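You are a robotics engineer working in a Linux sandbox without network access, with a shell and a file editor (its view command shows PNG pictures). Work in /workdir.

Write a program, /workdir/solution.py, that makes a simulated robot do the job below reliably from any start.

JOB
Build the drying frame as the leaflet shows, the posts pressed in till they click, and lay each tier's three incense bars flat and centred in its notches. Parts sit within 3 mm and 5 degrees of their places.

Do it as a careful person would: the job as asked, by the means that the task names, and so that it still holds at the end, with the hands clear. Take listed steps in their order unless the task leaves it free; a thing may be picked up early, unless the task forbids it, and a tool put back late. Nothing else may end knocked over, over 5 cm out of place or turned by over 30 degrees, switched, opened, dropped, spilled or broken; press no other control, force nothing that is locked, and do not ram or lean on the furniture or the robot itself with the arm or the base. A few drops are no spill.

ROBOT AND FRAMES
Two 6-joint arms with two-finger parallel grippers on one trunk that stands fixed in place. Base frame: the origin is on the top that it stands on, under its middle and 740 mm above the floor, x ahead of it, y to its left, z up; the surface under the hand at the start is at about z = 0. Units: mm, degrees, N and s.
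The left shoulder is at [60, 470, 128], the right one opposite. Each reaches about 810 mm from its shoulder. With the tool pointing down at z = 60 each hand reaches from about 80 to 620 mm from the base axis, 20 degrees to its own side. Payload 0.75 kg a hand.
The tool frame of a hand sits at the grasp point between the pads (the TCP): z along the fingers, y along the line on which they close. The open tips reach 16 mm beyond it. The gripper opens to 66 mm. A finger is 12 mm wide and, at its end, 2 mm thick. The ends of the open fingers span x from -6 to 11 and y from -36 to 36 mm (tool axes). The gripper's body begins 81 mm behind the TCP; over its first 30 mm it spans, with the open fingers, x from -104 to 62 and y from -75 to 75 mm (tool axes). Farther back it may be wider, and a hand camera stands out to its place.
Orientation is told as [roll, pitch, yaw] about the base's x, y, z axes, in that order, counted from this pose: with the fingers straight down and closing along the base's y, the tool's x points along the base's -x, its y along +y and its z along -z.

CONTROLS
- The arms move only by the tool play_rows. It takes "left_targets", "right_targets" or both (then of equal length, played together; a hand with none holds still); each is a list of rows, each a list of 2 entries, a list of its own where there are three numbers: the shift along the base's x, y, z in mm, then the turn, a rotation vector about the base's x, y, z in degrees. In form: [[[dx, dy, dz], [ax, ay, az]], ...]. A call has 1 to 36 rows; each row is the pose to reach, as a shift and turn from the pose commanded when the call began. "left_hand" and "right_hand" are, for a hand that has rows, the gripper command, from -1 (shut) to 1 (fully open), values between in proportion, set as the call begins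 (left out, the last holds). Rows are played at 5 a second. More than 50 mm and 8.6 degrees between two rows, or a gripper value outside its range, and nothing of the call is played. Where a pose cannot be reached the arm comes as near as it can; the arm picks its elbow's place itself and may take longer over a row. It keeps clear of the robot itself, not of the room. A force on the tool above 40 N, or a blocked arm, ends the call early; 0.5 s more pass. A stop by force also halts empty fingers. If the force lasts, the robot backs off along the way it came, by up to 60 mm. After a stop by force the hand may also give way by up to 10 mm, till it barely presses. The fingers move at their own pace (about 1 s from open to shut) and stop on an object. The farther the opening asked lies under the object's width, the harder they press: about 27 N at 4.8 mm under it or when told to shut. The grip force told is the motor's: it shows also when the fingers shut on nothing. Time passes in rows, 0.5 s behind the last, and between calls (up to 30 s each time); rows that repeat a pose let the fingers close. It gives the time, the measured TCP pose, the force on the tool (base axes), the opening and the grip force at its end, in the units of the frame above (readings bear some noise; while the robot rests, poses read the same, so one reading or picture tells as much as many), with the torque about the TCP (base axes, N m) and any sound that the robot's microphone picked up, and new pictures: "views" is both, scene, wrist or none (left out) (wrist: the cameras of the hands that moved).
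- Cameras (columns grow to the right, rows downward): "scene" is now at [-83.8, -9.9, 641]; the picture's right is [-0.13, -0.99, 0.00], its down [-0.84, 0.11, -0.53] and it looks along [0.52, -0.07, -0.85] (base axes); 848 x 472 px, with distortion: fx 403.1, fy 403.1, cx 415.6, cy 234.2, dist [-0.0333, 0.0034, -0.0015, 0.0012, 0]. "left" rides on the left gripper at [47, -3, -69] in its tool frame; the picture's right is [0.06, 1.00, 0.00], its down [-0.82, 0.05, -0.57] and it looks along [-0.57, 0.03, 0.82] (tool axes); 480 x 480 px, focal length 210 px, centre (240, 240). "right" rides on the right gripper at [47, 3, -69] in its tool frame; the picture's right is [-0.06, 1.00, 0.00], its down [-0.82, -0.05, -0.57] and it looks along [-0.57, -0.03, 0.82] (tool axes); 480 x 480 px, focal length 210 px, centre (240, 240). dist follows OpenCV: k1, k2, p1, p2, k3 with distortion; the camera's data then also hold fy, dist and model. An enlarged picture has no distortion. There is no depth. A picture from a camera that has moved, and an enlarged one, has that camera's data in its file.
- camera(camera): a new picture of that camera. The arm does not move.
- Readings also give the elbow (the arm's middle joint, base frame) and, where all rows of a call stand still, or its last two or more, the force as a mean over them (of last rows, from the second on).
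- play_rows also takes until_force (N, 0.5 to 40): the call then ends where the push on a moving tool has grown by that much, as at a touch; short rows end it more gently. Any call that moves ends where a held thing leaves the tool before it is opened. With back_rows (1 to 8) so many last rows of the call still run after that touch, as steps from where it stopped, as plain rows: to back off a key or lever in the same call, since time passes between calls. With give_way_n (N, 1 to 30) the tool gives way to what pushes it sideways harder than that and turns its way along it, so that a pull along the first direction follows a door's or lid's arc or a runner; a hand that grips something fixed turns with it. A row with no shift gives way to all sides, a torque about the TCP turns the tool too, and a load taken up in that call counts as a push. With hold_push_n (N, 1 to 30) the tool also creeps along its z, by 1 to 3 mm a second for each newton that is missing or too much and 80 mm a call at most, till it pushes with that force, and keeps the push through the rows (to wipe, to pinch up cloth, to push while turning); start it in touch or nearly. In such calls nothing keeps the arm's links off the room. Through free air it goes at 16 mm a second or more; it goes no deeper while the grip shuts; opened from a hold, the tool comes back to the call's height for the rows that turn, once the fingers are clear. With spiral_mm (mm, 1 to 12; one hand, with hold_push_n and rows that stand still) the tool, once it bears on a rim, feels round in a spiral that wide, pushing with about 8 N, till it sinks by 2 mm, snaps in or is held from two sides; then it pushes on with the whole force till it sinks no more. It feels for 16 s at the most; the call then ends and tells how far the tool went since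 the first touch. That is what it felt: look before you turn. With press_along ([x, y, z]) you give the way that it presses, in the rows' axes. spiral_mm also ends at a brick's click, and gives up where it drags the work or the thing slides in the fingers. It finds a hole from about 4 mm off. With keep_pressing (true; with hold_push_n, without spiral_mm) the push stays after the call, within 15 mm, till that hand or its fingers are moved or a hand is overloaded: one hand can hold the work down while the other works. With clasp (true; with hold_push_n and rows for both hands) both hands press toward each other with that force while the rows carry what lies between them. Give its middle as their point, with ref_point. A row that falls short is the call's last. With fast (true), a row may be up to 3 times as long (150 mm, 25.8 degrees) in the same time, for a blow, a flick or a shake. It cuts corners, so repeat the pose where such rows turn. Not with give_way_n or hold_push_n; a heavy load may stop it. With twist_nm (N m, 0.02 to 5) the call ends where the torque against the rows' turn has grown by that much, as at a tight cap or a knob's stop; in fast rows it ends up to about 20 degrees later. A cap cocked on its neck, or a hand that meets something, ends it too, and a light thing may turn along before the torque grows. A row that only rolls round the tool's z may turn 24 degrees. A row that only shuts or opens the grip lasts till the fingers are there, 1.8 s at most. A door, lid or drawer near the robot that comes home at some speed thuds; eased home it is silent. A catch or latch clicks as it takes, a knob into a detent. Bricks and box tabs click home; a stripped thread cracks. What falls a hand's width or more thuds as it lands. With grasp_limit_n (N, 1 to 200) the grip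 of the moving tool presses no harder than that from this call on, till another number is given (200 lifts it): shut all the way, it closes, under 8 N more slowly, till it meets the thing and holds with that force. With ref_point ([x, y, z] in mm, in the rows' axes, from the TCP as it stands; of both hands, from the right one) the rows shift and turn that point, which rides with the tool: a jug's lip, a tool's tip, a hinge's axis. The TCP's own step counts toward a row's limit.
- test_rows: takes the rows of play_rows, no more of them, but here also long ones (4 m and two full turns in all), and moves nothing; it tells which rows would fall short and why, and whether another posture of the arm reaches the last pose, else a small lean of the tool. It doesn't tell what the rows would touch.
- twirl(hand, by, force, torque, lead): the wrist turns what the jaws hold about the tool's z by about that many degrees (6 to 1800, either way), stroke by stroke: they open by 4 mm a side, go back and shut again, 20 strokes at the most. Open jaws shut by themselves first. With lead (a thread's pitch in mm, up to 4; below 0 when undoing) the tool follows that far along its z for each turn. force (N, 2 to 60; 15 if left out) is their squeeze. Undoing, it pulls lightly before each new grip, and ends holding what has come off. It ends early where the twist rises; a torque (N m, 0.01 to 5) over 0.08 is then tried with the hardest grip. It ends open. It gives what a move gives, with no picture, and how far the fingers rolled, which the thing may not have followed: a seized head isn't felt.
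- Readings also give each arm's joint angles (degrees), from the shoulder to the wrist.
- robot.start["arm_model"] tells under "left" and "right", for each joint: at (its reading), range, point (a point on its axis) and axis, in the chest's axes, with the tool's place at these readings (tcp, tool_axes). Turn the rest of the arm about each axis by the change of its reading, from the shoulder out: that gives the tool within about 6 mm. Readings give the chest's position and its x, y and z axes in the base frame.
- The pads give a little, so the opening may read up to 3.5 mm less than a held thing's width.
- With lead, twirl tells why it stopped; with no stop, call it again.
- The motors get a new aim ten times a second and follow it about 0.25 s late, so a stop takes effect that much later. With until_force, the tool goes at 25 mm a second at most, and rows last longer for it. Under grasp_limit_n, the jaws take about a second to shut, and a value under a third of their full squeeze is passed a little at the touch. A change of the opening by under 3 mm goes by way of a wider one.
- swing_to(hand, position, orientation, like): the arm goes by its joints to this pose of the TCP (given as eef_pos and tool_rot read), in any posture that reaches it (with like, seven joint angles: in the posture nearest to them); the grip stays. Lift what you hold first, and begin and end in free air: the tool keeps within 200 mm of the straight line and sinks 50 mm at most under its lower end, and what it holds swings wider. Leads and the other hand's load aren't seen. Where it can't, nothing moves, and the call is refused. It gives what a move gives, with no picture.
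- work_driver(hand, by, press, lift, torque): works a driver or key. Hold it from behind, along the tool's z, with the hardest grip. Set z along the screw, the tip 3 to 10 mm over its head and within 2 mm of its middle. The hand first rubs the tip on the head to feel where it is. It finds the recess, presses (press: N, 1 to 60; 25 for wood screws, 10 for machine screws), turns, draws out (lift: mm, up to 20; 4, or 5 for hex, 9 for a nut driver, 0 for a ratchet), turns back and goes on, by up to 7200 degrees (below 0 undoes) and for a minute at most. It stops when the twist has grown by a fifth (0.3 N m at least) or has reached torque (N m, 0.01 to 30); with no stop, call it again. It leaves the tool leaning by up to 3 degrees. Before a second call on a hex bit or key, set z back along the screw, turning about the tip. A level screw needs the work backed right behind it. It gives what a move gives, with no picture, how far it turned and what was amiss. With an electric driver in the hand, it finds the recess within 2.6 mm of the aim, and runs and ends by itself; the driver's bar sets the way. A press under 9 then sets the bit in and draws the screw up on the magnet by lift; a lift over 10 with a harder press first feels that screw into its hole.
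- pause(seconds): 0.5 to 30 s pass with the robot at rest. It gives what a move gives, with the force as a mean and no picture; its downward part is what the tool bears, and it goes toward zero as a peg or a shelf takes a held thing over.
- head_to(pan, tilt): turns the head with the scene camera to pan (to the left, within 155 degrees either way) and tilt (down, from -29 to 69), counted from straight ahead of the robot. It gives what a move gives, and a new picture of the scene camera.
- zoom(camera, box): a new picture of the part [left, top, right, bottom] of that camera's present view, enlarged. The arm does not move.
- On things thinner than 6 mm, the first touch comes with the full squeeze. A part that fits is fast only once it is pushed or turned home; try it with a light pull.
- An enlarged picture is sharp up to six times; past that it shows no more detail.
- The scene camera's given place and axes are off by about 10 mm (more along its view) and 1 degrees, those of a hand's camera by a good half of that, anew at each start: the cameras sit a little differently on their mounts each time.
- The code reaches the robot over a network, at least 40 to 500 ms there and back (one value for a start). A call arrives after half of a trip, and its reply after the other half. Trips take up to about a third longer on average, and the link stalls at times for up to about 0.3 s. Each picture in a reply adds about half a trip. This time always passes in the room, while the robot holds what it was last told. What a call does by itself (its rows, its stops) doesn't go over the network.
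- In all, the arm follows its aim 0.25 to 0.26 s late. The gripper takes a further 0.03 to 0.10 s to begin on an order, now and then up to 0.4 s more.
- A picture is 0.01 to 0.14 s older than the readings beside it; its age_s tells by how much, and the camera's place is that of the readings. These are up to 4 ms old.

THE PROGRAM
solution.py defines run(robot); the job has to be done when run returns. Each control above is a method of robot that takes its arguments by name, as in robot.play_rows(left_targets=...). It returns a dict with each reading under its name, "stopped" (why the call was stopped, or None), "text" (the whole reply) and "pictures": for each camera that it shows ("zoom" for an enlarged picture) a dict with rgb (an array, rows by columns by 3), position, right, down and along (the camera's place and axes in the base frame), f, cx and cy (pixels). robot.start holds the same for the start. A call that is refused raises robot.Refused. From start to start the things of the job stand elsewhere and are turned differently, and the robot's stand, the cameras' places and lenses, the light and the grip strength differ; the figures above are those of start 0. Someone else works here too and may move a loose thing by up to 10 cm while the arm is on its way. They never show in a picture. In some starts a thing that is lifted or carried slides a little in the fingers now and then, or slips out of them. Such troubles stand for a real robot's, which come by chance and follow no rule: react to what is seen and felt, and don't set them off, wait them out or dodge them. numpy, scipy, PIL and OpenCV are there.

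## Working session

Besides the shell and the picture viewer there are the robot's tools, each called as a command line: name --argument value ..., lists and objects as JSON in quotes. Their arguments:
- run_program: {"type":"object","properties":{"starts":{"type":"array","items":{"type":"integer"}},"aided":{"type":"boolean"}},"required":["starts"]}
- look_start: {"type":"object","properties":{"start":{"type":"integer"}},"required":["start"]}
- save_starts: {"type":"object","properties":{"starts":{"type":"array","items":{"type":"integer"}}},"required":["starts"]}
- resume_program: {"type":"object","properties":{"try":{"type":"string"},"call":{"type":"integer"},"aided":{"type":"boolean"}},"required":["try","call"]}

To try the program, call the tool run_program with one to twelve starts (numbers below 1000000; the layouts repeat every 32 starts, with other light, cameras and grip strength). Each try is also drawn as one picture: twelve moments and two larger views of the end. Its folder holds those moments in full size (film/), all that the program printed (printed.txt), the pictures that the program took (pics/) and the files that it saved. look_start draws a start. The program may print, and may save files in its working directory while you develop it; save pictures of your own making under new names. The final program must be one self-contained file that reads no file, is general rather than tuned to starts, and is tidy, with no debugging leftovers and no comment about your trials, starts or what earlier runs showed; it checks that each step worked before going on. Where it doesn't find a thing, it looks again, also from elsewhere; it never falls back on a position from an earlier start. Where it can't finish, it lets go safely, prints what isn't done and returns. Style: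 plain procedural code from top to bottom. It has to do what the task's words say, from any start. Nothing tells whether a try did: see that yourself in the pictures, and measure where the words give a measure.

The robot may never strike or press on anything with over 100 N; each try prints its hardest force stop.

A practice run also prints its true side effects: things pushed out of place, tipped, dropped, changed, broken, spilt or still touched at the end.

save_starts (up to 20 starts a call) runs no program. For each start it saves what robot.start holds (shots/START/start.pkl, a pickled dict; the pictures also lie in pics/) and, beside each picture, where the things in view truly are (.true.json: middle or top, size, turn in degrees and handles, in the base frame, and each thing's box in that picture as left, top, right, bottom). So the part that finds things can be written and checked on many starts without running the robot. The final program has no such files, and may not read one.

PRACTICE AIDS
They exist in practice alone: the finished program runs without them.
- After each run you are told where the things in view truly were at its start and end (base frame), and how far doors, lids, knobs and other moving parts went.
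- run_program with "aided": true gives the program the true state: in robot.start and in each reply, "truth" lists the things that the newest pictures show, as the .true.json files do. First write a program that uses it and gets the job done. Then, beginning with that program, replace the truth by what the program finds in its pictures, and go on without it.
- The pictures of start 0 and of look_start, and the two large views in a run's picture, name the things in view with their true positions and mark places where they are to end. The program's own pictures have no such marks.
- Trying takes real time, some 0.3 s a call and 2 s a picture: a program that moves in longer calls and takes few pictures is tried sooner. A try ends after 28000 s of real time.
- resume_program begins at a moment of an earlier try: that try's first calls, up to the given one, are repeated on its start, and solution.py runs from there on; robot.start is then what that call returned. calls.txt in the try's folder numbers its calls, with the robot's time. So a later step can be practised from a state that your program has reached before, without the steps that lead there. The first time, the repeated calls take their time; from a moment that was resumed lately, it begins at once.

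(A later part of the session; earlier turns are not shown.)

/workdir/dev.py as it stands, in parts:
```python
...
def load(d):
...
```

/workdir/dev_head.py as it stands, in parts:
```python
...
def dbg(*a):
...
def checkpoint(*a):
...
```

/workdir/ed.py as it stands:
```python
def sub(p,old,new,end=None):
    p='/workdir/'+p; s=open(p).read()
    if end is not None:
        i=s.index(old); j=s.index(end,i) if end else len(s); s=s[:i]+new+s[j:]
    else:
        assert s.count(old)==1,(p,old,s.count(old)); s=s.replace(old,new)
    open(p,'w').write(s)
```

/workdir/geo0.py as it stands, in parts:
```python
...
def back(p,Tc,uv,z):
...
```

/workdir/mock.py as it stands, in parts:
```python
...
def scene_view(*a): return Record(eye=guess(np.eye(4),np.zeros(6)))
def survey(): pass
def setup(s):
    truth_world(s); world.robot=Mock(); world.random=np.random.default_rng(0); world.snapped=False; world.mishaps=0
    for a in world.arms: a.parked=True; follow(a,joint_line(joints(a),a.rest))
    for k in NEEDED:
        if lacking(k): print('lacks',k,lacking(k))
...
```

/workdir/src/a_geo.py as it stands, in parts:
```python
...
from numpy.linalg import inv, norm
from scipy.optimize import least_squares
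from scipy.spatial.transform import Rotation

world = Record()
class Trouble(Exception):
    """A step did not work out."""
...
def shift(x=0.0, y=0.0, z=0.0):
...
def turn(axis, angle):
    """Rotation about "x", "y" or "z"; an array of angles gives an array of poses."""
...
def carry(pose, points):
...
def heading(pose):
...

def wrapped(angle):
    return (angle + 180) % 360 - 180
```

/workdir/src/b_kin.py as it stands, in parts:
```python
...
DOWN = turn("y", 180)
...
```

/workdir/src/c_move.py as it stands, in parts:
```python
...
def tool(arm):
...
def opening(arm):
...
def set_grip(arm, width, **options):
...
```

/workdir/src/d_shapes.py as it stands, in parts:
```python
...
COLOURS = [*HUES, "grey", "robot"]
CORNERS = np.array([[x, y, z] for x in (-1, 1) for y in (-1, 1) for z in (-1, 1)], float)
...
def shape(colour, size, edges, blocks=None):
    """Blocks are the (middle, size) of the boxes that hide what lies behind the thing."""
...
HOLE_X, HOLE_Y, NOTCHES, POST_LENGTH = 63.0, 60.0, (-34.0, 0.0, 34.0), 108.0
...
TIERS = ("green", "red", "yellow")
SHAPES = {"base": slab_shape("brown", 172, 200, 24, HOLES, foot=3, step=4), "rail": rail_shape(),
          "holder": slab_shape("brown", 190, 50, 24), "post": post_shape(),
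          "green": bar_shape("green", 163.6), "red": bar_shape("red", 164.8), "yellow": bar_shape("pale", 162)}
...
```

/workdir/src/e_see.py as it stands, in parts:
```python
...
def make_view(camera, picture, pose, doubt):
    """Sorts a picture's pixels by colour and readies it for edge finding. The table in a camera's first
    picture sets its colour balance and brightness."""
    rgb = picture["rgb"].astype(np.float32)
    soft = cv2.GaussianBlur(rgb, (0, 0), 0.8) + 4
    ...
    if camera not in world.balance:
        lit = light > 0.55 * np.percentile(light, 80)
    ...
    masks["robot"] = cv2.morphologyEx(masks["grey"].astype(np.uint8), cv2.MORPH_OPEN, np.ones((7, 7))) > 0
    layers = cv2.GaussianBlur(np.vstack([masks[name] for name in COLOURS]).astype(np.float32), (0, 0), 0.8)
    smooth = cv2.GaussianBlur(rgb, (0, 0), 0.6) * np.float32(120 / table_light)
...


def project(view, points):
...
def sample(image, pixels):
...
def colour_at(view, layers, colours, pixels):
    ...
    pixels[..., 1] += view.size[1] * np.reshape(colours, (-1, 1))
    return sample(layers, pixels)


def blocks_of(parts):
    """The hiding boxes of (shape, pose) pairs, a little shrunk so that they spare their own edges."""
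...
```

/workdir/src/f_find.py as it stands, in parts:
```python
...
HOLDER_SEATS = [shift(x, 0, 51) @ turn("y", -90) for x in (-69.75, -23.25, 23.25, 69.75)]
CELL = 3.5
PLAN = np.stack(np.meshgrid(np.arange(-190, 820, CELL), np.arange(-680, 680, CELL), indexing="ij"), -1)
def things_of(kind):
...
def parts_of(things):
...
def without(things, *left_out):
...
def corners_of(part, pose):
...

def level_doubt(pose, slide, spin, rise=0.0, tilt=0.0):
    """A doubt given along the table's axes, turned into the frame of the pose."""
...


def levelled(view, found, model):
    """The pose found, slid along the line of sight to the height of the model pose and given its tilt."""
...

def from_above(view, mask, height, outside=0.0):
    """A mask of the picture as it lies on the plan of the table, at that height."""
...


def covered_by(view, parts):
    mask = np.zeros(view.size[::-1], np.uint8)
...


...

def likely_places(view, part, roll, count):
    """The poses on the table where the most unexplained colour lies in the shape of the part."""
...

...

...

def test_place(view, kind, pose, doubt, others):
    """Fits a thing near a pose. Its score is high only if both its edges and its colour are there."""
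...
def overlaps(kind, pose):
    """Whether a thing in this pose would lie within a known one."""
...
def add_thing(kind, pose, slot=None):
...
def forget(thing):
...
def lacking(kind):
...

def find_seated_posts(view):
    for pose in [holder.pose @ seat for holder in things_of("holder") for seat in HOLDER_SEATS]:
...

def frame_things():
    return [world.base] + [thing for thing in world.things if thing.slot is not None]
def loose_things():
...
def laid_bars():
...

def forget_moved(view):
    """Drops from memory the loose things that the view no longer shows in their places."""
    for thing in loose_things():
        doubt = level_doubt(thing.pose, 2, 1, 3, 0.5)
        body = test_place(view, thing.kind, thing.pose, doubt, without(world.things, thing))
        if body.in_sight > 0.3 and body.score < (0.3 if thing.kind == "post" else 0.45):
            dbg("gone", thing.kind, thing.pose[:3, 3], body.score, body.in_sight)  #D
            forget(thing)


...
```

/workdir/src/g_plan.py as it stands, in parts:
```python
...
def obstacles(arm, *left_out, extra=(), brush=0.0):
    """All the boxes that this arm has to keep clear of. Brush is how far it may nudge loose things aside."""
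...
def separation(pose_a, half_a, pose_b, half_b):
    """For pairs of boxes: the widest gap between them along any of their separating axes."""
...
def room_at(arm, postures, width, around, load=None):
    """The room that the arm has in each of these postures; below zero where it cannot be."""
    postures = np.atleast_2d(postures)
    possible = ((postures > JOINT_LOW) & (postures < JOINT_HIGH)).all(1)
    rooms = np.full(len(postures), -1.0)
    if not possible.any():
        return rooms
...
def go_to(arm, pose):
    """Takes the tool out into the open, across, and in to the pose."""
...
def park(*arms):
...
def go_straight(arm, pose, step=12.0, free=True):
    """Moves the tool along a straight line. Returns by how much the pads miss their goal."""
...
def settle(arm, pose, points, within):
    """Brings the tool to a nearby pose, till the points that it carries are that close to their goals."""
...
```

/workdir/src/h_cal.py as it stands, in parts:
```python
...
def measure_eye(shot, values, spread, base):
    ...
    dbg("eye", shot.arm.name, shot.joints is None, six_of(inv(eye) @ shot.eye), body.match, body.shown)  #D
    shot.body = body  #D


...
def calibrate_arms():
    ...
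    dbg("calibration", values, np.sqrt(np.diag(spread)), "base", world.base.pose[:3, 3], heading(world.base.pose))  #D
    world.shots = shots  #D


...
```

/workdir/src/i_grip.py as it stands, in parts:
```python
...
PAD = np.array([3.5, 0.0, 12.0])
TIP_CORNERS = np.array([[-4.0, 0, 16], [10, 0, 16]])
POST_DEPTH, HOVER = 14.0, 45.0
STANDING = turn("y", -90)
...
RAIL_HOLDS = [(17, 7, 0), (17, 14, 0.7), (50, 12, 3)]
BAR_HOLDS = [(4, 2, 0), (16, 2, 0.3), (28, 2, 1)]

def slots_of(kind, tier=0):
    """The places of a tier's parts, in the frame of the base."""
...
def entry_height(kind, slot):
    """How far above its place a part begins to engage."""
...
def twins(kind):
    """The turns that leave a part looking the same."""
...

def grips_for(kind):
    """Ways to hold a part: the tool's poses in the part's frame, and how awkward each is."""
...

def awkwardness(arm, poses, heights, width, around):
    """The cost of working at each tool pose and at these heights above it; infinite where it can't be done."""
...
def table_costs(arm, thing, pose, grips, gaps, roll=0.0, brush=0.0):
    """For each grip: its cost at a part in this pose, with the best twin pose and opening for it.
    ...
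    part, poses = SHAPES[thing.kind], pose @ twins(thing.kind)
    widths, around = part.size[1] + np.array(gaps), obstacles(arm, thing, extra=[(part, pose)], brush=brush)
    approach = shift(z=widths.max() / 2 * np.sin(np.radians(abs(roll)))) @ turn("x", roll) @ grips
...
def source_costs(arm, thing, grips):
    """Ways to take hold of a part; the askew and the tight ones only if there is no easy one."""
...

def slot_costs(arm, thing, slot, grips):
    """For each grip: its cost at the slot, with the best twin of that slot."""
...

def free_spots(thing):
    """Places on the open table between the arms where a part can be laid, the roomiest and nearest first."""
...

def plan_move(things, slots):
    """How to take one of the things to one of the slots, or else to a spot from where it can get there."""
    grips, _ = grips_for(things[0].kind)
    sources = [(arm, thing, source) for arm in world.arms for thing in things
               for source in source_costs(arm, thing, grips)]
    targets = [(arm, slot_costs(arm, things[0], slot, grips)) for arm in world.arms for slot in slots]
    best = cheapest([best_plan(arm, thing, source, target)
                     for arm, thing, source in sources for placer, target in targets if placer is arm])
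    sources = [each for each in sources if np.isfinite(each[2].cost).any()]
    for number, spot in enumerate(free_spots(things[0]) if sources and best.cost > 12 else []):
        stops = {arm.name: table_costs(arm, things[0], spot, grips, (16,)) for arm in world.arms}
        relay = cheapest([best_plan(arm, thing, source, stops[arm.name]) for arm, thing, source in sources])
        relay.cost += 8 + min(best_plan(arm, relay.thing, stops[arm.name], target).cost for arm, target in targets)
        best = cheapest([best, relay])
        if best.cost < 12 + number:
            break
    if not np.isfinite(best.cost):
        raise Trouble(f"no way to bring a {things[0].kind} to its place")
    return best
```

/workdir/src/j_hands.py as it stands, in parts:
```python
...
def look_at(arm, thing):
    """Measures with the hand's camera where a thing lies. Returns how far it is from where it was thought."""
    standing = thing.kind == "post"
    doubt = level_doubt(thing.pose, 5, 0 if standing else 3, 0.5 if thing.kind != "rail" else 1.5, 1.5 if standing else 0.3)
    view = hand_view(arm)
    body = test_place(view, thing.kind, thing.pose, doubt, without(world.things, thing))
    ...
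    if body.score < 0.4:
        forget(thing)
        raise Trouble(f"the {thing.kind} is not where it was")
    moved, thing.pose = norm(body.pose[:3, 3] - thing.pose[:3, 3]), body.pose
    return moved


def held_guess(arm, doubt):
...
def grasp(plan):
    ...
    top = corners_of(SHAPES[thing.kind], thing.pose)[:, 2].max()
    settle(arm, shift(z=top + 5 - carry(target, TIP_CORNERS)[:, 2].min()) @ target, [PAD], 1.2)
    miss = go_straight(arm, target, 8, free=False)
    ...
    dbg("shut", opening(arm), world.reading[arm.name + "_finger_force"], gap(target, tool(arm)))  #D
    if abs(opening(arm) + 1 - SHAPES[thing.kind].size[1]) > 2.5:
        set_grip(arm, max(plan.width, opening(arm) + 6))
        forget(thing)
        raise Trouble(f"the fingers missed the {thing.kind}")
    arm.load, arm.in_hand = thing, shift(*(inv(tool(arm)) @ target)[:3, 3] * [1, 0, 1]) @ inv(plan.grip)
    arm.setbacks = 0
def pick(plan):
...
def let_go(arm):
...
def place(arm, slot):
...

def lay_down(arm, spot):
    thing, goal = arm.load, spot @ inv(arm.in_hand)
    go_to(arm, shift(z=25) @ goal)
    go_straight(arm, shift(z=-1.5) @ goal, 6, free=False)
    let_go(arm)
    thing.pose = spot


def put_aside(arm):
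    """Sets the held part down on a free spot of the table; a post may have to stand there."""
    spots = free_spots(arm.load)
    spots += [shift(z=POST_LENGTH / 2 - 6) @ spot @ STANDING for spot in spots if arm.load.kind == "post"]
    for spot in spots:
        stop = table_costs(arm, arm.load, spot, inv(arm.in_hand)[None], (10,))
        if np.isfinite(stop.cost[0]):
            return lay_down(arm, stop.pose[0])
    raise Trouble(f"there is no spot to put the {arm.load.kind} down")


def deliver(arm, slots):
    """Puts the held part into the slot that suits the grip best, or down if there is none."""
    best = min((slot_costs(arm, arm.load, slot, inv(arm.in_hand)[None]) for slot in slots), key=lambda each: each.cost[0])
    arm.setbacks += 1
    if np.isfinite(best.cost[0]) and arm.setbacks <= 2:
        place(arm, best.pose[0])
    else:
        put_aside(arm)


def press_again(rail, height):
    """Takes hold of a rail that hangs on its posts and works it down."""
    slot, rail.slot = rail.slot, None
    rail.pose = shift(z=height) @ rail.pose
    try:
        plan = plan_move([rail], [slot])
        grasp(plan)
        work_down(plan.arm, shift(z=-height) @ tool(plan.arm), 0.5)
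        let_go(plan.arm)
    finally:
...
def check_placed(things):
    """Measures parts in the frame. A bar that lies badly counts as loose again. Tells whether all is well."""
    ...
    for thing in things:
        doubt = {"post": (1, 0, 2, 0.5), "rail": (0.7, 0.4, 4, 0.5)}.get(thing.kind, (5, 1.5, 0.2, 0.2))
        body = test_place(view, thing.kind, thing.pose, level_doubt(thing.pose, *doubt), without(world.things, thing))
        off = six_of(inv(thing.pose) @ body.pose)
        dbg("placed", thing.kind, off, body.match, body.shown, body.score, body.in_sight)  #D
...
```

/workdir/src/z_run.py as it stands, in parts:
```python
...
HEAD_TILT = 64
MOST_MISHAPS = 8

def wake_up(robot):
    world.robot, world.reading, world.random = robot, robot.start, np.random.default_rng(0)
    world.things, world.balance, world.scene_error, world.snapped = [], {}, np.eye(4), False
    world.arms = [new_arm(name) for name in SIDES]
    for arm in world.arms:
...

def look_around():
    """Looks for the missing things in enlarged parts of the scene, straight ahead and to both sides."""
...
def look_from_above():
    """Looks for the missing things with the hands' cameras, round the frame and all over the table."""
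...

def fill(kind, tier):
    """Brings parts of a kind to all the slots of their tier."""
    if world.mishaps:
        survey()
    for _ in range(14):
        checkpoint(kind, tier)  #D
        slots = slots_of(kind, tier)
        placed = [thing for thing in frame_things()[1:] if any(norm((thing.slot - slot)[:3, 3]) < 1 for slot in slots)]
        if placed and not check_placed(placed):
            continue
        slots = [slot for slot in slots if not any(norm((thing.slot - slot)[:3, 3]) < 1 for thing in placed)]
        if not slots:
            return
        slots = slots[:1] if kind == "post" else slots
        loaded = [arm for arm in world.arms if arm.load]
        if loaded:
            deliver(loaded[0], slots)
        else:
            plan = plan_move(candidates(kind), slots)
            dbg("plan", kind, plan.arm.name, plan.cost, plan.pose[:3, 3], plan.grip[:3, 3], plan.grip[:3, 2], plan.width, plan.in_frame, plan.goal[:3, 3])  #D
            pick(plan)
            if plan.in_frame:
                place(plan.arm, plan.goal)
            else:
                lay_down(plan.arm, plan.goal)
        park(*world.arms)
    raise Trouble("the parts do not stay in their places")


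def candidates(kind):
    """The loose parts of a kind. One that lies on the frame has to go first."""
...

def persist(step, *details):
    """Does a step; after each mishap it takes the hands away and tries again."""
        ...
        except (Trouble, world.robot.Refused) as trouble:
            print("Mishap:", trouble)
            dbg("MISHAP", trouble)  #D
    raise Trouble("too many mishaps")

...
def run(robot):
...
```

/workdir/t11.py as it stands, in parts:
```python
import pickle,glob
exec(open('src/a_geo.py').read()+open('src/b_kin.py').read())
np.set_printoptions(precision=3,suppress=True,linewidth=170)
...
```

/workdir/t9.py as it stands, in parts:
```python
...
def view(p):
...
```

```bash
cd /workdir; cat > /tmp/e.py <<'E'
import sys; sys.path.insert(0,'/workdir')
from ed import sub
# ---- tidy and memory
sub('src/a_geo.py','from scipy.optimize import least_squares\n','')
sub('src/a_geo.py','def wrapped(angle):','','')
sub('src/e_see.py','''cv2.GaussianBlur(np.vstack([masks[name] for name in COLOURS]).astype(np.float32), (0, 0), 0.8)''',
 '''cv2.GaussianBlur(np.vstack([masks[name] for name in COLOURS]) * np.uint8(255), (0, 0), 0.8)''')
sub('src/e_see.py','    return sample(layers, pixels)\n','    return sample(layers, pixels) / np.float32(255)\n')
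sub('src/h_cal.py','''    world.shots = shots  #D
''','')
sub('src/h_cal.py','''    shot.body = body  #D
''','')
sub('src/g_plan.py','''    postures = np.atleast_2d(postures)
    possible =''','''    postures = np.atleast_2d(postures)
    if len(postures) > 400:
        return np.concatenate([room_at(arm, half, width, around, load) for half in np.array_split(postures, 2)])
    possible =''')

# ---- finding things that lie any way up
sub('src/f_find.py','CELL = 3.5','ROLLS = {"rail": (0, 90, -90, 180), **{colour: (0, 90) for colour in TIERS}}\nCELL = 3.5')
sub('src/f_find.py','def level_doubt(','''def roll_of(kind, pose):
    """By how much a part has rolled off its proper side."""
    return max(ROLLS.get(kind, (0,)), key=lambda roll: (pose @ turn("x", -roll))[2, 2])


def rolled_size(part, roll):
    return np.abs(turn("x", roll)[:3, :3] @ part.size)


def stands(thing):
    return abs(thing.pose[2, 0]) > 0.9


def lies_flat(kind, pose):
    """Whether both ends of a part rest on the table."""
    length, _, height = rolled_size(SHAPES[kind], roll_of(kind, pose))
    return pose[2, 3] + abs(pose[2, 0]) * length / 2 < height / 2 + 4


def lies_awry(thing):
    if thing.kind == "post":
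        return not any(norm((thing.pose - holder.pose @ seat)[:3, 3]) < 15
                       for holder in things_of("holder") for seat in HOLDER_SEATS)
    return roll_of(thing.kind, thing.pose) != 0 or not lies_flat(thing.kind, thing.pose)


def level_doubt(''')
sub('src/f_find.py','def likely_places(','''def relief(margin):
    """How high the known things stand over the plan of the table, all widened by the margin."""
    heights = np.zeros(PLAN.shape[:2], np.float32)
    boxes = [carry(pose, CORNERS * (half + [margin, margin, 1])) for pose, half in blocks_of(parts_of(world.things))]
    for corners in sorted(boxes, key=lambda corners: corners[:, 2].max()):
        cells = ((corners[:, :2] - PLAN[0, 0]) / CELL).round().astype(np.int32)
        cv2.fillConvexPoly(heights, cv2.convexHull(cells[:, ::-1].copy()), corners[:, 2].max())
    return heights


def resting_poses(heights, points, angle, length, height):
    """How a rod with that heading comes to rest on a relief, with its middle over each of the points."""
    level, along = turn("z", angle), np.linspace(-length / 2, length / 2, 16)
    cells = (points[:, None] + np.outer(along, level[:2, 0]) - PLAN[0, 0]) / CELL
    below = sample(heights, cells[..., ::-1])
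    slopes = (below[:, None, 8:] - below[:, :8, None]) / (along[8:] - along[:8, None])
    middles = (below[:, :8, None] - slopes * along[:8, None]).reshape(len(points), -1)
    pitch = np.arctan(slopes.reshape(len(points), -1)[np.arange(len(points)), middles.argmax(1)])
    poses = level @ turn("y", -np.degrees(pitch))
    poses[:, :3, 3] = np.c_[points, middles.max(1) + height / 2 / np.cos(pitch)]
    return poses


def likely_places(view, part, roll, count):
    """The resting poses in which the most unexplained colour lies in the shape of the part."""
    length, width, height = rolled_size(part, roll)
    heights, known = relief(min(width / 2 - 3, 10)), parts_of(world.things)
    own = view.masks[part.colour] & ~covered_by(view, [each for each in known if each[0].colour == part.colour])
    unseen = (view.masks["robot"] | covered_by(view, known)) & ~own
    highest, possible = cv2.dilate(heights, np.ones((41, 41))), False
    for level in (0, 12, 30, 60, 90) if world.upset else (0,):
        near = cv2.dilate(from_above(view, own, level + height / 2) * world.table, np.ones((15, 15))) > 0.5
        possible |= near & (level <= highest) & (from_above(view, own | unseen, level + height / 2, outside=1) > 0.5)
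    points = PLAN[possible & (world.table > 0)]
    points = points[::len(points) // 5000 + 1]
    if not len(points):
        return []
    along, across = (np.linspace(-1, 1, min(int(side / 14) + 2, 11)) for side in (length, width))
    inside = np.array([(u * (length / 2 - 4), v * (width / 2 - 4), 0) for u in along for v in across])
    around = np.array([(u, v, 0) for u in along for v in (-1, 1)] + [(u, v / 2, 0) for u in (-1, 1) for v in across])
    around = around * (np.array([length, width, 0]) / 2 + height / 2 + 5)
    own, evidence = own.astype(np.float32), (own + 0.3 * unseen).astype(np.float32)
    best, poses, places = np.zeros(len(points)), np.zeros((len(points), 4, 4)), []
    for angle in range(0, 180, 4):
        resting = resting_poses(heights * world.upset, points, angle, length, height)
        scores = (seen_at(view, evidence, carry(resting, inside), outside=0.3).mean(1)
                  - seen_at(view, own, carry(resting, around)).mean(1))
        poses[scores > best], best = resting[scores > best], np.maximum(best, scores)
    while len(places) < count and best.max() > 0.42:
        top = poses[np.argmax(best)]
        places.append(top @ turn("x", roll))
        best[(np.abs(carry(inv(top), poses[:, :3, 3])) < [0.8 * length, width, 8]).all(1)] = 0
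    return places


''','def test_place(')
sub('src/f_find.py','def from_above(','''def seen_at(view, image, points, outside=0.0):
    return cv2.remap(image, project(view, points).astype(np.float32), None, cv2.INTER_LINEAR, borderValue=outside)


def from_above(view, mask, height, outside=0.0):
    """A mask of the picture as it lies on the plan of the table, at that height."""
    return seen_at(view, mask.astype(np.float32), np.dstack([PLAN, np.full(PLAN.shape[:2], height)]), outside)


''','def covered_by(')
sub('src/f_find.py','def find_seated_posts(','''def free_slots(kind, tier):
    taken = [thing.slot for thing in world.things if thing.slot is not None]
    return [slot for slot in slots_of(kind, tier) if not any(norm((slot - other)[:3, 3]) < 1 for other in taken)]


def find_seated_posts(view):
    """Looks for posts in the holder and, after a mishap, for one that has dropped into a hole of the base."""
    seats = [holder.pose @ seat for holder in things_of("holder") for seat in HOLDER_SEATS]
    seats += [shift(z=3) @ world.base.pose @ slot for slot in free_slots("post", 0) if world.upset]
    for pose in seats:
        if lacking("post") and not overlaps("post", pose):
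            body = test_place(view, "post", pose, level_doubt(pose, 2, 0, 0.5, 1 + 2 * world.upset), world.things)
            dbg("seat", body.pose[:3, 3], body.match, body.score, body.in_sight)  #D
            if body.score > 0.3:
                add_thing("post", body.pose)


def test_threaded(view, slot, others):
    """The best fit of a rail that hangs on its posts, at any height over its slot."""
    poses = [shift(z=height) @ world.base.pose @ slot for height in np.arange(0, entry_height("rail", slot) + 6, 12)]
    bodies = [test_place(view, "rail", pose, level_doubt(pose, 0.7, 0.4, 4, 0.5 + 2 * (pose is not poses[0])), others)
              for pose in poses]
    return max(bodies, key=lambda body: body.score + 0.1 * (body is bodies[0]))


def find_threaded_rails(view):
    """Looks for a rail that has dropped onto its posts."""
    built = len(frame_things()) - len(laid_bars()) - 5
    for slot in free_slots("rail", built // 2) if lacking("rail") and built >= 0 else []:
        body = test_threaded(view, slot, world.things)
        dbg("threaded", body.pose[:3, 3], body.match, body.score, body.in_sight)  #D
        if lacking("rail") and body.score > 0.65:
            add_thing("rail", world.base.pose @ slot, slot)


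def find_lying(view, kind):
    """Looks for parts of a kind that lie on the table or, after a mishap, any way up and on other things."""
    found = []
    for roll in (ROLLS.get(kind, (0,)) if world.upset else (0,)) if lacking(kind) else ():
        for pose in likely_places(view, SHAPES[kind], roll, lacking(kind) + 3):
            flat = lies_flat(kind, pose)
            body = test_place(view, kind, pose, level_doubt(pose, 5, 3, 8, 0.5 if flat else 6), world.things)
            dbg("place", kind, roll, flat, body.pose[:3, 3], heading(body.pose), body.pose[2, 0], body.match, body.score, body.in_sight)  #D
            if body.score > 0.5:
                found.append((body.score + 0.03 * flat - 0.02 * bool(roll), levelled(view, body.pose, pose) if flat else body.pose))
    for _, pose in sorted(found, key=lambda each: -each[0]):
        if lacking(kind) and not overlaps(kind, pose):
            add_thing(kind, pose)


def find_missing(view):
    """Adds the things that the view shows and that are not known yet."""
    find_lying(view, "base")
    find_lying(view, "holder")
    find_seated_posts(view)
    for kind in ("rail", *TIERS, "post"):
        find_lying(view, kind)


''','def frame_things(')
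E
python3 /tmp/e.py; tail -c 300 src/a_geo.py | cat -A | tail -5; head -12 t15.py
```

```text
$
def heading(pose):$
    return np.degrees(np.arctan2(pose[1, 0], pose[0, 0]))$
$
$
exec(open('dev.py').read())
import time,io,contextlib
def undist(p):
    K=np.array([[p['f'],0,p['cx']-.5],[0,p.get('fy',p['f']),p['cy']-.5],[0,0,1]]); return dict(p,rgb=cv2.undistort(p['rgb'],K,np.array(p['dist'],float)))
KN={'base':'base','rail':'rail','pine':'green','rose':'red','sandal':'yellow'}
ims=[]
for s in map(int,sys.argv[1:]):
    st=pickle.load(open(f'shots/{s}/start.pkl','rb')); p=undist(st['pictures']['scene']); world.balance={}; world.things=[]
    tr=json.load(open(glob.glob(f'shots/{s}/pics/*scene*.true.json')[0])); tr=tr if isinstance(tr,list) else tr['things']
    v=make_view('scene',p,told_pose(p),np.zeros(6)); t0=time.time()
    hull=table_in(v); world.table=cv2.fillConvexPoly(np.zeros(PLAN.shape[:2],np.float32),hull,1)
    f=io.StringIO()
```

```bash
cd /workdir; cat > /tmp/e.py <<'E'
import sys; sys.path.insert(0,'/workdir')
from ed import sub
sub('src/f_find.py','''    find_seated_posts(view)
    for kind in ("rail", *TIERS''','''    find_seated_posts(view)
    if world.upset:
        find_threaded_rails(view)
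    for kind in ("rail", *TIERS''')
sub('src/f_find.py','''    """Drops from memory the loose things that the view no longer shows in their places."""''','''    """Follows the loose things that have shifted a little, and forgets those that have left their places."""''')
sub('src/f_find.py','''            forget(thing)


def find_table''','''            forget(thing)
        elif body.score > 0.7 and norm((body.pose - thing.pose)[:3, 3]) > 3:
            thing.pose = levelled(view, body.pose, thing.pose)


def find_table''')

sub('src/i_grip.py','def grips_for(kind):','''def post_grips(thing):
    """A post is held near its top. One that lies is held from the side, with the finger tips just past its axis."""
    holds = [(lean, 40, 0, 0) for lean in np.arange(-75, 76, 7.5)] + [(lean, 25, 0, 0.5) for lean in np.arange(-75, 76, 7.5)]
    if not stands(thing):
        holds = [(side * lean, along, side * depth, cost) for side in (-1, 1) for lean in np.arange(45, 106, 7.5)
                 for along, depth, cost in ((35, 3.2, 0), (20, 3.2, 0.5), (5, 3.2, 2), (20, 0, 3))]
    return [(shift(along) @ inv(STANDING) @ shift(-depth) @ turn("y", lean) @ DOWN @ shift(*-PAD), cost + (lean / 35) ** 2)
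            for lean, along, depth, cost in holds]


def flat_grips(thing):
    """A rail or a bar is held from above. One that has rolled over is held by its top, so that it can be tipped."""
    roll, grips = roll_of(thing.kind, thing.pose), []
    height = rolled_size(SHAPES[thing.kind], roll)[2]
    for lean in np.arange(-45, 46, 7.5):
        hand = turn("y", lean) @ DOWN @ shift(*-PAD)
        tips_down = -height / 2 - carry(hand, TIP_CORNERS)[:, 2].min()
        for along, rise, cost in RAIL_HOLDS if thing.kind == "rail" else BAR_HOLDS:
            grips += [(turn("x", -roll) @ turn("z", end) @ shift(side * along, 0, tips_down + (height - 8 if roll else rise)) @ hand,
                       cost + (lean / 35) ** 2) for side in (-1, 1) for end in ((0, 180) if roll else (0,))]
    return grips


def grips_for(thing):
    """Ways to hold a part: the tool's poses in the part's frame, and how awkward each is."""
    poses, costs = zip(*(post_grips if thing.kind == "post" else flat_grips)(thing))
    return np.array(poses), np.array(costs)


def held_width(kind, grip):
    return np.abs(grip[:3, 1]).round() @ SHAPES[kind].size if kind != "post" else SHAPES[kind].size[1]


''','def awkwardness(')
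sub('src/i_grip.py','BAR_HOLDS = [(4, 2, 0), (16, 2, 0.3), (28, 2, 1)]','BAR_HOLDS = [(4, 2, 0), (16, 2, 0.3), (28, 2, 1), (42, 2, 6)]')
sub('src/i_grip.py','''    widths, around = part.size[1] + np.array(gaps), obstacles(arm, thing, extra=[(part, pose)], brush=brush)''',
'''    widths = held_width(thing.kind, grips[0]) + np.array(gaps)
    around = obstacles(arm, thing, extra=[(part, pose)], brush=brush)''')
sub('src/i_grip.py','def slot_costs(','''def goal_costs(arm, thing, goals, grips, heights, gap):
    """For each grip: its cost at the best of some goals for the part, and which that is."""
    costs = awkwardness(arm, goals[:, None] @ grips, heights, held_width(thing.kind, grips[0]) + gap, obstacles(arm, thing))
    costs = costs.reshape(-1, len(grips))
    return costs.min(0), costs.argmin(0)


def slot_costs(arm, thing, slot, grips):
    slots, top = slot @ twins(thing.kind), entry_height(thing.kind, slot) + 15
    cost, best = goal_costs(arm, thing, world.base.pose @ slots, grips, (0, 6, top / 2, top, top + 10), 8)
    return Record(cost=cost, pose=slots[best], in_frame=True)


def tipping_costs(arm, thing, roll, grips):
    """The goals here are tilted so far that the rolled part, when let go, falls a quarter turn back."""
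    part = SHAPES[thing.kind]
    tilt = turn("x", roll - np.sign(roll) * (58 if thing.kind == "rail" and roll != 180 else 50))
    rise = 1 - corners_of(part, tilt)[:, 2].min() - part.size[2] / 2
    goals = np.array([shift(z=rise) @ spot @ turn("z", end) @ tilt for spot in free_spots(thing) for end in (0, 180)])
    cost, best = goal_costs(arm, thing, goals, grips, (0, 8, 25, HOVER), 0)
    return Record(cost=cost + best / 20, pose=goals[best])


def best_plan(arm, thing, grips, source, target):
    total = grips[1] + source.cost + target.cost + world.random.uniform(0, min(world.mishaps, 4), len(source.cost))
    i = total.argmin()
    return Record(cost=total[i], arm=arm, thing=thing, pose=source.pose[i], grip=grips[0][i], width=source.width[i],
                  approach=source.approach[i], goal=target.pose[i], in_frame=hasattr(target, "in_frame"))


def cheapest(plans):
    return min(plans, key=lambda plan: plan.cost, default=Record(cost=np.inf))


''','def free_spots(')
sub('src/i_grip.py','def plan_move(','''def plan_move(things, slots):
    """How to take one of the things to one of the slots, or else to a spot from where it can get there.
    With no slots it is laid on any free spot. The cost is infinite if there is no way."""
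    model, grips = things[0], grips_for(things[0])
    sources = [(arm, thing, source) for arm in world.arms for thing in things
               for source in source_costs(arm, thing, grips[0]) if np.isfinite(source.cost).any()]
    roll = roll_of(model.kind, model.pose)
    if roll:
        targets = {arm.name: tipping_costs(arm, model, roll, grips[0]) for arm in world.arms}
        return cheapest([best_plan(arm, thing, grips, source, targets[arm.name]) for arm, thing, source in sources])
    targets = [(arm, slot_costs(arm, model, slot, grips[0])) for arm in world.arms for slot in slots]
    best = cheapest([best_plan(arm, thing, grips, source, target)
                     for arm, thing, source in sources for placer, target in targets if placer is arm])
    for number, spot in enumerate(free_spots(model) if sources and best.cost > 12 else []):
        stops = {arm.name: table_costs(arm, model, spot, grips[0], (16,)) for arm in world.arms}
        relay = cheapest([best_plan(arm, thing, grips, source, stops[arm.name]) for arm, thing, source in sources])
        relay.cost += 8 + min((best_plan(arm, model, grips, stops[arm.name], target).cost for arm, target in targets), default=0)
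        best = cheapest([best, relay])
        if best.cost < 12 + number:
            break
    return best


def plan_next(kind, slots):
    """What lies awry is taken first. If the parts that are due can't be got at, a neighbour has to make way."""
    parts = [thing for thing in loose_things() if thing.kind != "holder"]
    due = [thing for thing in parts if thing.kind == kind]
    if not due:
        raise Trouble(f"no {kind} is in sight")

    def distance(thing):
        return min(separation(thing.pose[None], SHAPES[thing.kind].size[None] / 2, other.pose[None], SHAPES[kind].size[None] / 2)[0]
                   for other in due)

    awry = sorted(filter(lies_awry, parts), key=lambda thing: -thing.pose[2, 3])
    choices = [([thing], slots if thing.kind == kind else []) for thing in awry] + [(without(due, *awry), slots)]
    choices += [([thing], []) for thing in sorted(without(parts, *due), key=distance) if distance(thing) < 40]
    for things, goals in choices:
        plan = plan_move(things, goals) if things else cheapest([])
        if np.isfinite(plan.cost):
            return plan
    raise Trouble(f"no way to bring a {kind} to its place")


''','')

sub('src/j_hands.py','''    standing = thing.kind == "post"
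    doubt = level_doubt(thing.pose, 5, 0 if standing else 3, 0.5 if thing.kind != "rail" else 1.5, 1.5 if standing else 0.3)
''','''    if stands(thing):
        doubt = level_doubt(thing.pose, 5, 0, 0.5, 1.5)
    elif lies_flat(thing.kind, thing.pose):
        doubt = level_doubt(thing.pose, 5, 3, 1.5 if thing.kind == "rail" else 0.5, 0.3)
    else:
        doubt = level_doubt(thing.pose, 5, 3, 3, 2.5)
''')
sub('src/j_hands.py','''    settle(arm, shift(z=top + 5 - carry(target, TIP_CORNERS)[:, 2].min()) @ target, [PAD], 1.2)''',
'''    settle(arm, shift(z=min(top + 5 - carry(target, TIP_CORNERS)[:, 2].min(), HOVER)) @ target, [PAD], 1.2)''')
sub('src/j_hands.py','''    if abs(opening(arm) + 1 - SHAPES[thing.kind].size[1]) > 2.5:
        set_grip(arm, max(plan.width, opening(arm) + 6))
        forget(thing)
        raise Trouble(f"the fingers missed the {thing.kind}")
''','''    width = opening(arm) + 1
    if abs(width - held_width(thing.kind, plan.grip)) > 2.2:
        set_grip(arm, max(plan.width, width + 5))
        if thing.kind in TIERS and abs(width - 13) < 4:
            roll = roll_of(thing.kind, thing.pose)
            thing.pose = shift(z=-2 if roll else 2) @ thing.pose @ turn("x", 90 - 2 * roll)
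        else:
            forget(thing)
        raise Trouble(f"the {thing.kind} does not lie between the fingers as it should")
''')
sub('src/j_hands.py','def lay_down(','''def lay_down(arm, spot):
    """Sets the held part down. One that is set down tilted tips over as the fingers draw back."""
    thing, goal = arm.load, spot @ inv(arm.in_hand)
    go_to(arm, shift(z=25) @ goal)
    go_straight(arm, shift(z=-1.5) @ goal, 6, free=False)
    tipping = roll_of(thing.kind, DOWN @ arm.in_hand) != 0
    let_go(arm)
    thing.pose = spot
    if tipping:
        world.sure = False
        forget(thing)
        go_straight(arm, shift(z=4) @ tool(arm) @ shift(z=-30), 5, free=False)


def put_aside(arm):
    """Sets the held part down on a free spot of the table; a post may have to stand there."""
    thing, grips = arm.load, inv(arm.in_hand)[None]
    roll, spots = roll_of(thing.kind, DOWN @ arm.in_hand), free_spots(thing)
    spots += [shift(z=POST_LENGTH / 2 - 6) @ spot @ STANDING for spot in spots if thing.kind == "post"]
    for stop in [tipping_costs(arm, thing, roll, grips)] if roll else (table_costs(arm, thing, spot, grips, (10,)) for spot in spots):
        if np.isfinite(stop.cost[0]):
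            return lay_down(arm, stop.pose[0])
    raise Trouble(f"there is no spot to put the {thing.kind} down")


def deliver(arm, slots):
    """Puts the held part into the slot that suits the grip best, or down if there is none."""
    options = [slot_costs(arm, arm.load, slot, inv(arm.in_hand)[None]) for slot in slots]
    best = min(options, key=lambda each: each.cost[0], default=None)
    arm.setbacks += 1
    if best and np.isfinite(best.cost[0]) and arm.setbacks <= 2 and not roll_of(arm.load.kind, DOWN @ arm.in_hand):
        place(arm, best.pose[0])
    else:
        put_aside(arm)


''','def press_again(')
sub('src/j_hands.py','''        plan = plan_move([rail], [slot])
''','''        plan = plan_move([rail], [slot])
        if not np.isfinite(plan.cost):
            raise Trouble("a rail hangs on its posts out of reach")
''')
sub('src/j_hands.py','''        doubt = {"post": (1, 0, 2, 0.5), "rail": (0.7, 0.4, 4, 0.5)}.get(thing.kind, (5, 1.5, 0.2, 0.2))
        body = test_place(view, thing.kind, thing.pose, level_doubt(thing.pose, *doubt), without(world.things, thing))
''','''        others = without(world.things, thing)
        if thing.kind == "rail":
            body = test_threaded(view, thing.slot, others)
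        else:
            doubt = (1, 0, 2, 0.5) if thing.kind == "post" else (5, 1.5, 0.2, 0.2)
            body = test_place(view, thing.kind, thing.pose, level_doubt(thing.pose, *doubt), others)
''')

sub('src/z_run.py','''    world.things, world.balance, world.scene_error, world.snapped = [], {}, np.eye(4), False
''','''    world.things, world.balance, world.scene_error = [], {}, np.eye(4)
    world.snapped = world.upset = False
''')
sub('src/z_run.py','def look_around():','''def look_closer(view):
    """Enlarges the places where a missing part may lie."""
    for kind, part in SHAPES.items():
        for pose in likely_places(view, part, 0, lacking(kind) + 2) if lacking(kind) else []:
            if lacking(kind):
                find_missing(scene_view(corners_of(part, pose) + CORNERS[:, None].reshape(8, 3) * 0 + 25 * CORNERS @ pose[:3, :3].T))


def look_around():''')
sub('src/z_run.py','''corners_of(part, pose) + CORNERS[:, None].reshape(8, 3) * 0 + 25 * CORNERS @ pose[:3, :3].T''','''carry(pose, CORNERS * (part.size / 2 + 20))''')
sub('src/z_run.py','''    forget_moved(view)
    find_missing(view)
    look_around()
    look_from_above()
''','''    forget_moved(view)
    if world.upset:
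        look_closer(view)
    else:
        find_missing(view)
    look_around()
    look_from_above()
    world.sure = True
''')
sub('src/z_run.py','def fill(kind, tier):','''def fill(kind, tier):
    """Brings parts of a kind to all the slots of their tier."""
    for _ in range(20):
        if not world.sure:
            world.upset = True
            survey()
        checkpoint(kind, tier)  #D
        slots = slots_of(kind, tier)
        placed = [thing for thing in frame_things()[1:] if any(norm((thing.slot - slot)[:3, 3]) < 1 for slot in slots)]
        if placed and not check_placed(placed):
            continue
        slots = free_slots(kind, tier)[:1 if kind == "post" else None]
        if not slots:
            return
        loaded = [arm for arm in world.arms if arm.load]
        if loaded:
            deliver(loaded[0], slots if loaded[0].load.kind == kind else [])
        else:
            plan = plan_next(kind, slots)
            dbg("plan", plan.thing.kind, plan.arm.name, plan.cost, plan.pose[:3, 3], plan.grip[:3, 3], plan.grip[:3, 2], plan.width, plan.in_frame, plan.goal[:3, 3])  #D
            pick(plan)
            if plan.in_frame:
                place(plan.arm, plan.goal)
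            else:
                lay_down(plan.arm, plan.goal)
        park(*world.arms)
    raise Trouble("the parts do not stay in their places")


''','def persist(')
sub('src/z_run.py','''            print("Mishap:", trouble)
''','''            print("Mishap:", trouble)
            world.sure = False
''')
sub('src/z_run.py','MOST_MISHAPS = 8','MOST_MISHAPS = 10')
sub('mock.py','world.mishaps=0','world.mishaps=0; world.upset=False; world.sure=True')
sub('mock.py','def survey(): pass','def survey(): world.sure=True\ndef test_threaded(view,slot,others): return Record(pose=world.base.pose@slot,score=1,match=1,shown=1,in_sight=1)')
E
python3 /tmp/e.py; python3 build.py dev; python3 lint.py x | tail -3; timeout 500 python3 mock.py 6 | cut -c1-150
```

```text
undefined {'RESUME'}
unused set()
long [(364, 124), (393, 121), (439, 121), (863, 140), (865, 132), (892, 123), (1084, 128), (1308, 125), (1312, 123), (1324, 133), (1380, 124), (1444, 129), (1459, 132), (1572, 134), (1678, 134), (1864, 169), (1926, 163), (1943, 126), (1947, 139)]
[0 8.0] plan post left 2.30 [321.89 303.63  63.  ] [ 46.01   0.   -10.96] [-0.71  0.    0.71] 36.00 True [ 63. -60.  52.]
[0 64.4] plan post left 1.30 [368.32 306.09  63.  ] [ 47.39   0.   -10.08] [-0.79  0.    0.61] 36.00 True [-63. -60.  52.]
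[0 110.0] plan post left 0.51 [414.76 308.56  63.  ] [49.75  0.   -7.83] [-0.92  0.    0.38] 36.00 True [63. 60. 52.]
[0 162.0] plan post left 0.43 [461.19 311.02  63.  ] [50.69  0.   -6.49] [-0.97  0.    0.26] 36.00 True [-63.  60.  52.]
[0 203.4] plan rail right 0.95 [ 497. -344.   14.] [22.04  0.    9.39] [-0.13  0.   -0.99] 46.00 True [  0. -60.  26.]
[0 259.4] plan rail left 3.36 [395. 143.  14.] [23.49  0.   16.49] [-0.26  0.   -0.97] 46.00 True [ 0. 60. 26.]
[0 307.4] plan green right 1.35 [120.  110.    5.5] [ 5.9   0.   13.67] [ 0.13  0.   -0.99] 39.00 True [ 0.   0.  32.5]
[0 351.2] plan green left 4.40 [217.  153.    5.5] [ 4.27  0.   14.54] [ 0.26  0.   -0.97] 39.00 True [-34.    0.   32.5]
[0 396.4] plan green left 10.72 [286.  177.    5.5] [25.03  0.   15.36] [ 0.5   0.   -0.87] 39.00 True [34.   0.  32.5]
[0 446.6] plan rail right 0.43 [ 397. -327.   14.] [-10.51   0.     9.49] [-0.26  0.   -0.97] 46.00 True [  0. -60.  54.]
[0 496.8] plan rail left 1.15 [635. 306.  14.] [-7.97  0.    8.86] [-0.5   0.   -0.87] 46.00 True [ 0. 60. 54.]
[0 552.2] plan red right 0.89 [280.  -60.    5.5] [ 1.04  0.   12.89] [-0.13  0.   -0.99] 39.00 True [-34.    0.   60.5]
[0 597.6] plan red right 2.43 [199.  -61.    5.5] [ 2.49  0.   12.99] [-0.26  0.   -0.97] 29.00 True [34.   0.  60.5]
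[0 641.2] plan red right 1.98 [237.  -31.    5.5] [-0.5  0.  12.5] [ 0.  0. -1.] 39.00 True [ 0.   0.  60.5]
[0 686.6] plan rail right 0.43 [ 412. -222.   14.] [-10.51   0.     9.49] [-0.26  0.   -0.97] 46.00 True [  0. -60.  82.]
[0 734.8] plan rail left 1.36 [422. 242.  14.] [24.83  0.   16.31] [-0.38  0.   -0.92] 46.00 True [ 0. 60. 82.]
[0 781.2] plan yellow right 0.68 [ 192.  -281.     5.5] [ 2.49  0.   12.99] [-0.26  0.   -0.97] 39.00 True [-34.    0.   88.5]
[0 827.8] plan yellow right 1.71 [ 277.  -275.     5.5] [10.49  0.   12.99] [-0.26  0.   -0.97] 39.00 True [34.   0.  88.5]
[0 871.0] plan yellow right 1.99 [ 237.  -222.     5.5] [ 7.5  0.  12.5] [ 0.  0. -1.] 39.00 True [ 0.   0.  88.5]
The frame is built and filled.
6 calls 309 cpu 50.56666707992554
```

```bash
cd /workdir; cat > /tmp/e.py <<'E'
import sys; sys.path.insert(0,'/workdir')
from ed import sub
sub('src/i_grip.py','def post_grips(thing):','''def post_grips(thing):
    """A post is held near its top. Where it lies, the finger tips can reach only just past its axis."""
    holds = [(35, 3.2, 1)] + ([(40, 0, 0), (25, 0, 0.5)] if stands(thing) else [(20, 3.2, 1.5), (5, 3.2, 3)])
    return [(shift(along) @ inv(STANDING) @ shift(-back * np.sign(lean)) @ turn("y", lean) @ DOWN @ shift(*-PAD),
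             cost + (lean / 35) ** 2) for along, back, cost in holds for lean in np.arange(-105, 106, 7.5)
            if (abs(lean) >= 45 if back else abs(lean) <= 75)]


''','def flat_grips(')
E
python3 /tmp/e.py; cat > mock2.py <<'E'
exec(open('mock.py').read().split("if __name__=='__main__':\n    for s in map(int,sys.argv[1:]):\n        setup")[0])
LOST=[]
_forget=forget
def forget(t):
    _forget(t); LOST.append(t)
def survey():
    world.sure=True
    while LOST:
        t=LOST.pop(); r=roll_of(t.kind,t.pose); P=t.pose@turn('x',-r); print('  tipped to',r,'tilt',np.degrees(np.arccos(P[2,2])).round())
        add_thing(t.kind,shift(*t.pose[:2,3],rolled_size(SHAPES[t.kind],r)[2]/2)@turn('z',heading(P))@turn('x',r))
for s in map(int,sys.argv[1:]):
    setup(s); t=time.time(); rng=np.random.default_rng(s)
    def roll(t,r): t.pose=shift(*t.pose[:2,3],rolled_size(SHAPES[t.kind],r)[2]/2)@turn('z',heading(t.pose))@turn('x',r)
    R=things_of('rail'); roll(R[0],90); roll(R[1],180); roll(R[2],-90); roll(things_of('green')[0],90); roll(things_of('red')[1],90)
    p=things_of('post')[0]; p.pose=free_spots(p)[rng.integers(30)]
    p=things_of('post')[1]; r=R[3].pose; p.pose=resting_poses(relief(3),(r[:2,3]+r[:2,1]*30+r[:2,0]*34)[None],heading(r)+90,108,12)[0]; print(p.pose)
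    wake_up=lambda r:None; get_bearings=lambda:None
    run(None); print(s,'calls',world.robot.n,'cpu',time.time()-t)
E
(timeout 550 python3 mock2.py 0 > tmp/m0.txt 2>&1 &  timeout 550 python3 mock2.py 7 > tmp/m1.txt 2>&1; wait); cut -c1-150 tmp/m0.txt | head -32; cut -c1-150 tmp/m1.txt | head -32; tail -n 2 tmp/m0.txt tmp/m1.txt
```

```text
[[  -0.02   -1.      0.01  424.47]
 [   0.96   -0.02   -0.29 -207.41]
 [   0.29    0.      0.96   33.88]
 [   0.      0.      0.      1.  ]]
[0 8.2] plan post right 3.79 [ 424.47 -207.41   33.88] [41.01  0.   -7.76] [-0.71  0.    0.71] 36.00 True [ 63. -60.  52.]
[0 60.6] plan rail right 1.43 [ 448. -185.   14.] [ 11.96   0.   -22.39] [ 0.13 -0.    0.99] 46.00 False [110.   -75.    18.43]
  tipped to 90 tilt 40.0
[0 106.6] plan rail left 5.78 [643. 349.  11.] [-56.49  19.49  -0.  ] [ 0.26 -0.97 -0.  ] 52.00 False [135.  100.   18.7]
  tipped to 0 tilt 32.0
[0 152.4] plan rail left 2.79 [401. 122.  11.] [-17.27 -21.04   0.  ] [-0.26  0.97 -0.  ] 52.00 False [335.  150.   18.7]
  tipped to 0 tilt 32.0
[0 203.2] plan rail right 3.24 [110. -75.  11.] [15.1  20.17  0.  ] [-0.13 -0.99 -0.  ] 52.00 False [ 160.  -275.    18.7]
  tipped to 0 tilt 32.0
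[0 243.0] plan green left 1.61 [224.  165.    7.5] [ 7.5 15.5  0. ] [ 0. -1. -0.] 35.00 False [ 110.   -150.     10.03]
  tipped to 0 tilt 40.0
[0 282.0] plan red right 2.03 [  81.  -190.     7.5] [-8.17 15.81  0.  ] [-0.38 -0.92 -0.  ] 35.00 False [ 210.   -150.     10.03]
  tipped to 0 tilt 40.0
[0 325.0] plan post left 0.80 [359.28 294.64  63.  ] [48.64  0.   -9.03] [-0.87  0.    0.5 ] 36.00 True [-63. -60.  52.]
[0 370.2] plan post left 0.51 [405.78 295.24  63.  ] [49.75  0.   -7.83] [-0.92  0.    0.38] 36.00 True [63. 60. 52.]
[0 414.0] plan rail left 10.13 [135. 100.  14.] [23.49  0.   16.49] [-0.26  0.   -0.97] 46.00 False [160.  75.  14.]
[0 447.8] plan green left 9.68 [154.  282.    5.5] [ 2.49  0.   12.99] [-0.26  0.   -0.97] 39.00 False [285.  -25.    5.5]
[0 492.0] plan rail left 9.43 [160.  75.  14.] [23.49  0.    9.49] [-0.26  0.   -0.97] 46.00 False [160.  75.  14.]
[0 525.6] plan rail left 9.43 [160.  75.  14.] [23.49  0.    9.49] [-0.26  0.   -0.97] 46.00 False [160.  75.  14.]
[0 559.4] plan rail left 9.43 [160.  75.  14.] [23.49  0.    9.49] [-0.26  0.   -0.97] 46.00 False [160.  75.  14.]
[0 593.0] plan rail left 9.43 [160.  75.  14.] [23.49  0.    9.49] [-0.26  0.   -0.97] 46.00 False [160.  75.  14.]
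[0 626.6] plan rail left 9.43 [160.  75.  14.] [23.49  0.    9.49] [-0.26  0.   -0.97] 46.00 False [160.  75.  14.]
[0 660.4] plan rail left 9.43 [160.  75.  14.] [23.49  0.    9.49] [-0.26  0.   -0.97] 46.00 False [160.  75.  14.]
[0 694.0] plan rail left 9.43 [160.  75.  14.] [23.49  0.    9.49] [-0.26  0.   -0.97] 46.00 False [160.  75.  14.]
[0 727.8] plan rail left 9.43 [160.  75.  14.] [23.49  0.    9.49] [-0.26  0.   -0.97] 46.00 False [160.  75.  14.]
[0 761.6] plan rail left 9.43 [160.  75.  14.] [23.49  0.    9.49] [-0.26  0.   -0.97] 46.00 False [160.  75.  14.]
Mishap: the parts do not stay in their places
[0 795.2] MISHAP the parts do not stay in their places
[[   1.      0.02    0.08  331.4 ]
 [  -0.02    1.     -0.   -365.52]
 [  -0.08    0.      1.     20.33]
 [   0.      0.      0.      1.  ]]
[0 8.6] plan post right 9.18 [ 331.4  -365.52   20.33] [12.83  0.    6.55] [-0.38  0.   -0.92] 36.00 True [ 63. -60.  52.]
[0 53.0] plan rail right 3.09 [ 360. -190.   14.] [ 24.83   0.   -22.31] [-0.38 -0.    0.92] 36.00 False [135.   125.    18.43]
  tipped to 90 tilt 40.0
[0 105.2] plan rail left 3.16 [407. 415.  11.] [-22.04  19.39  -0.  ] [ 0.13 -0.99 -0.  ] 52.00 False [ 285.  -225.    18.7]
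  tipped to 0 tilt 32.0
[0 153.6] plan rail left 2.52 [363. 151.  11.] [-10.51 -19.49   0.  ] [-0.26  0.97 -0.  ] 52.00 False [460.  150.   18.7]
  tipped to 0 tilt 32.0
[0 192.8] plan rail left 1.25 [135. 125.  11.] [-10.51  19.49   0.  ] [-0.26 -0.97 -0.  ] 52.00 False [135.  125.   18.7]
  tipped to 0 tilt 32.0
[0 241.4] plan green left 1.45 [ 48.  229.    7.5] [-2.49 15.99  0.  ] [ 0.26 -0.97 -0.  ] 35.00 False [110.   250.    10.03]
  tipped to 0 tilt 40.0
[0 282.0] plan red right 1.79 [181.  -37.    7.5] [-22.49  15.99  -0.  ] [ 0.26 -0.97 -0.  ] 35.00 False [185.   -50.    10.03]
  tipped to 0 tilt 40.0
[0 334.6] plan post left 0.80 [453.04 273.24  63.  ] [48.64  0.   -9.03] [-0.87  0.    0.5 ] 36.00 True [-63. -60.  52.]
[0 379.4] plan post left 0.51 [407.48 263.9   63.  ] [49.75  0.   -7.83] [-0.92  0.    0.38] 36.00 True [63. 60. 52.]
[0 421.8] plan red right 10.24 [103.  -71.    5.5] [22.49  0.   12.99] [-0.26  0.   -0.97] 39.00 False [110.    0.    5.5]
[0 477.6] plan yellow right 10.68 [ 103.  -267.     5.5] [34.49  0.   12.99] [-0.26  0.   -0.97] 39.00 False [285.   75.    5.5]
[0 521.0] plan red left 10.07 [185.  -50.    5.5] [-10.96   0.    12.89] [-0.13  0.   -0.99] 39.00 False [185.    0.    5.5]
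Mishap: no way to bring a post to its place
[0 556.4] MISHAP no way to bring a post to its place
Mishap: no way to bring a post to its place
[0 556.4] MISHAP no way to bring a post to its place
Mishap: no way to bring a post to its place
[0 556.4] MISHAP no way to bring a post to its place
Mishap: no way to bring a post to its place
[0 556.4] MISHAP no way to bring a post to its place
Mishap: no way to bring a post to its place
[0 556.4] MISHAP no way to bring a post to its place
==> tmp/m0.txt <==
[0 2245.0] plan rail left 10.23 [160.  75.  14.] [23.49  0.    9.49] [-0.26  0.   -0.97] 46.00 False [160.  75.  14.]
[0 2278.6] plan rail left 9.55 [160.  75.  14.] [24.83  0.    9.31] [-0.38  0.   -0.92] 46.00 False [160.  75.  14.]
==> tmp/m1.txt <==
Not done: the posts, the rails of tier 1, the green bars, the rails of tier 2, the red bars, the rails of tier 3, the yellow bars
7 calls 179 cpu 124.17934966087341
```

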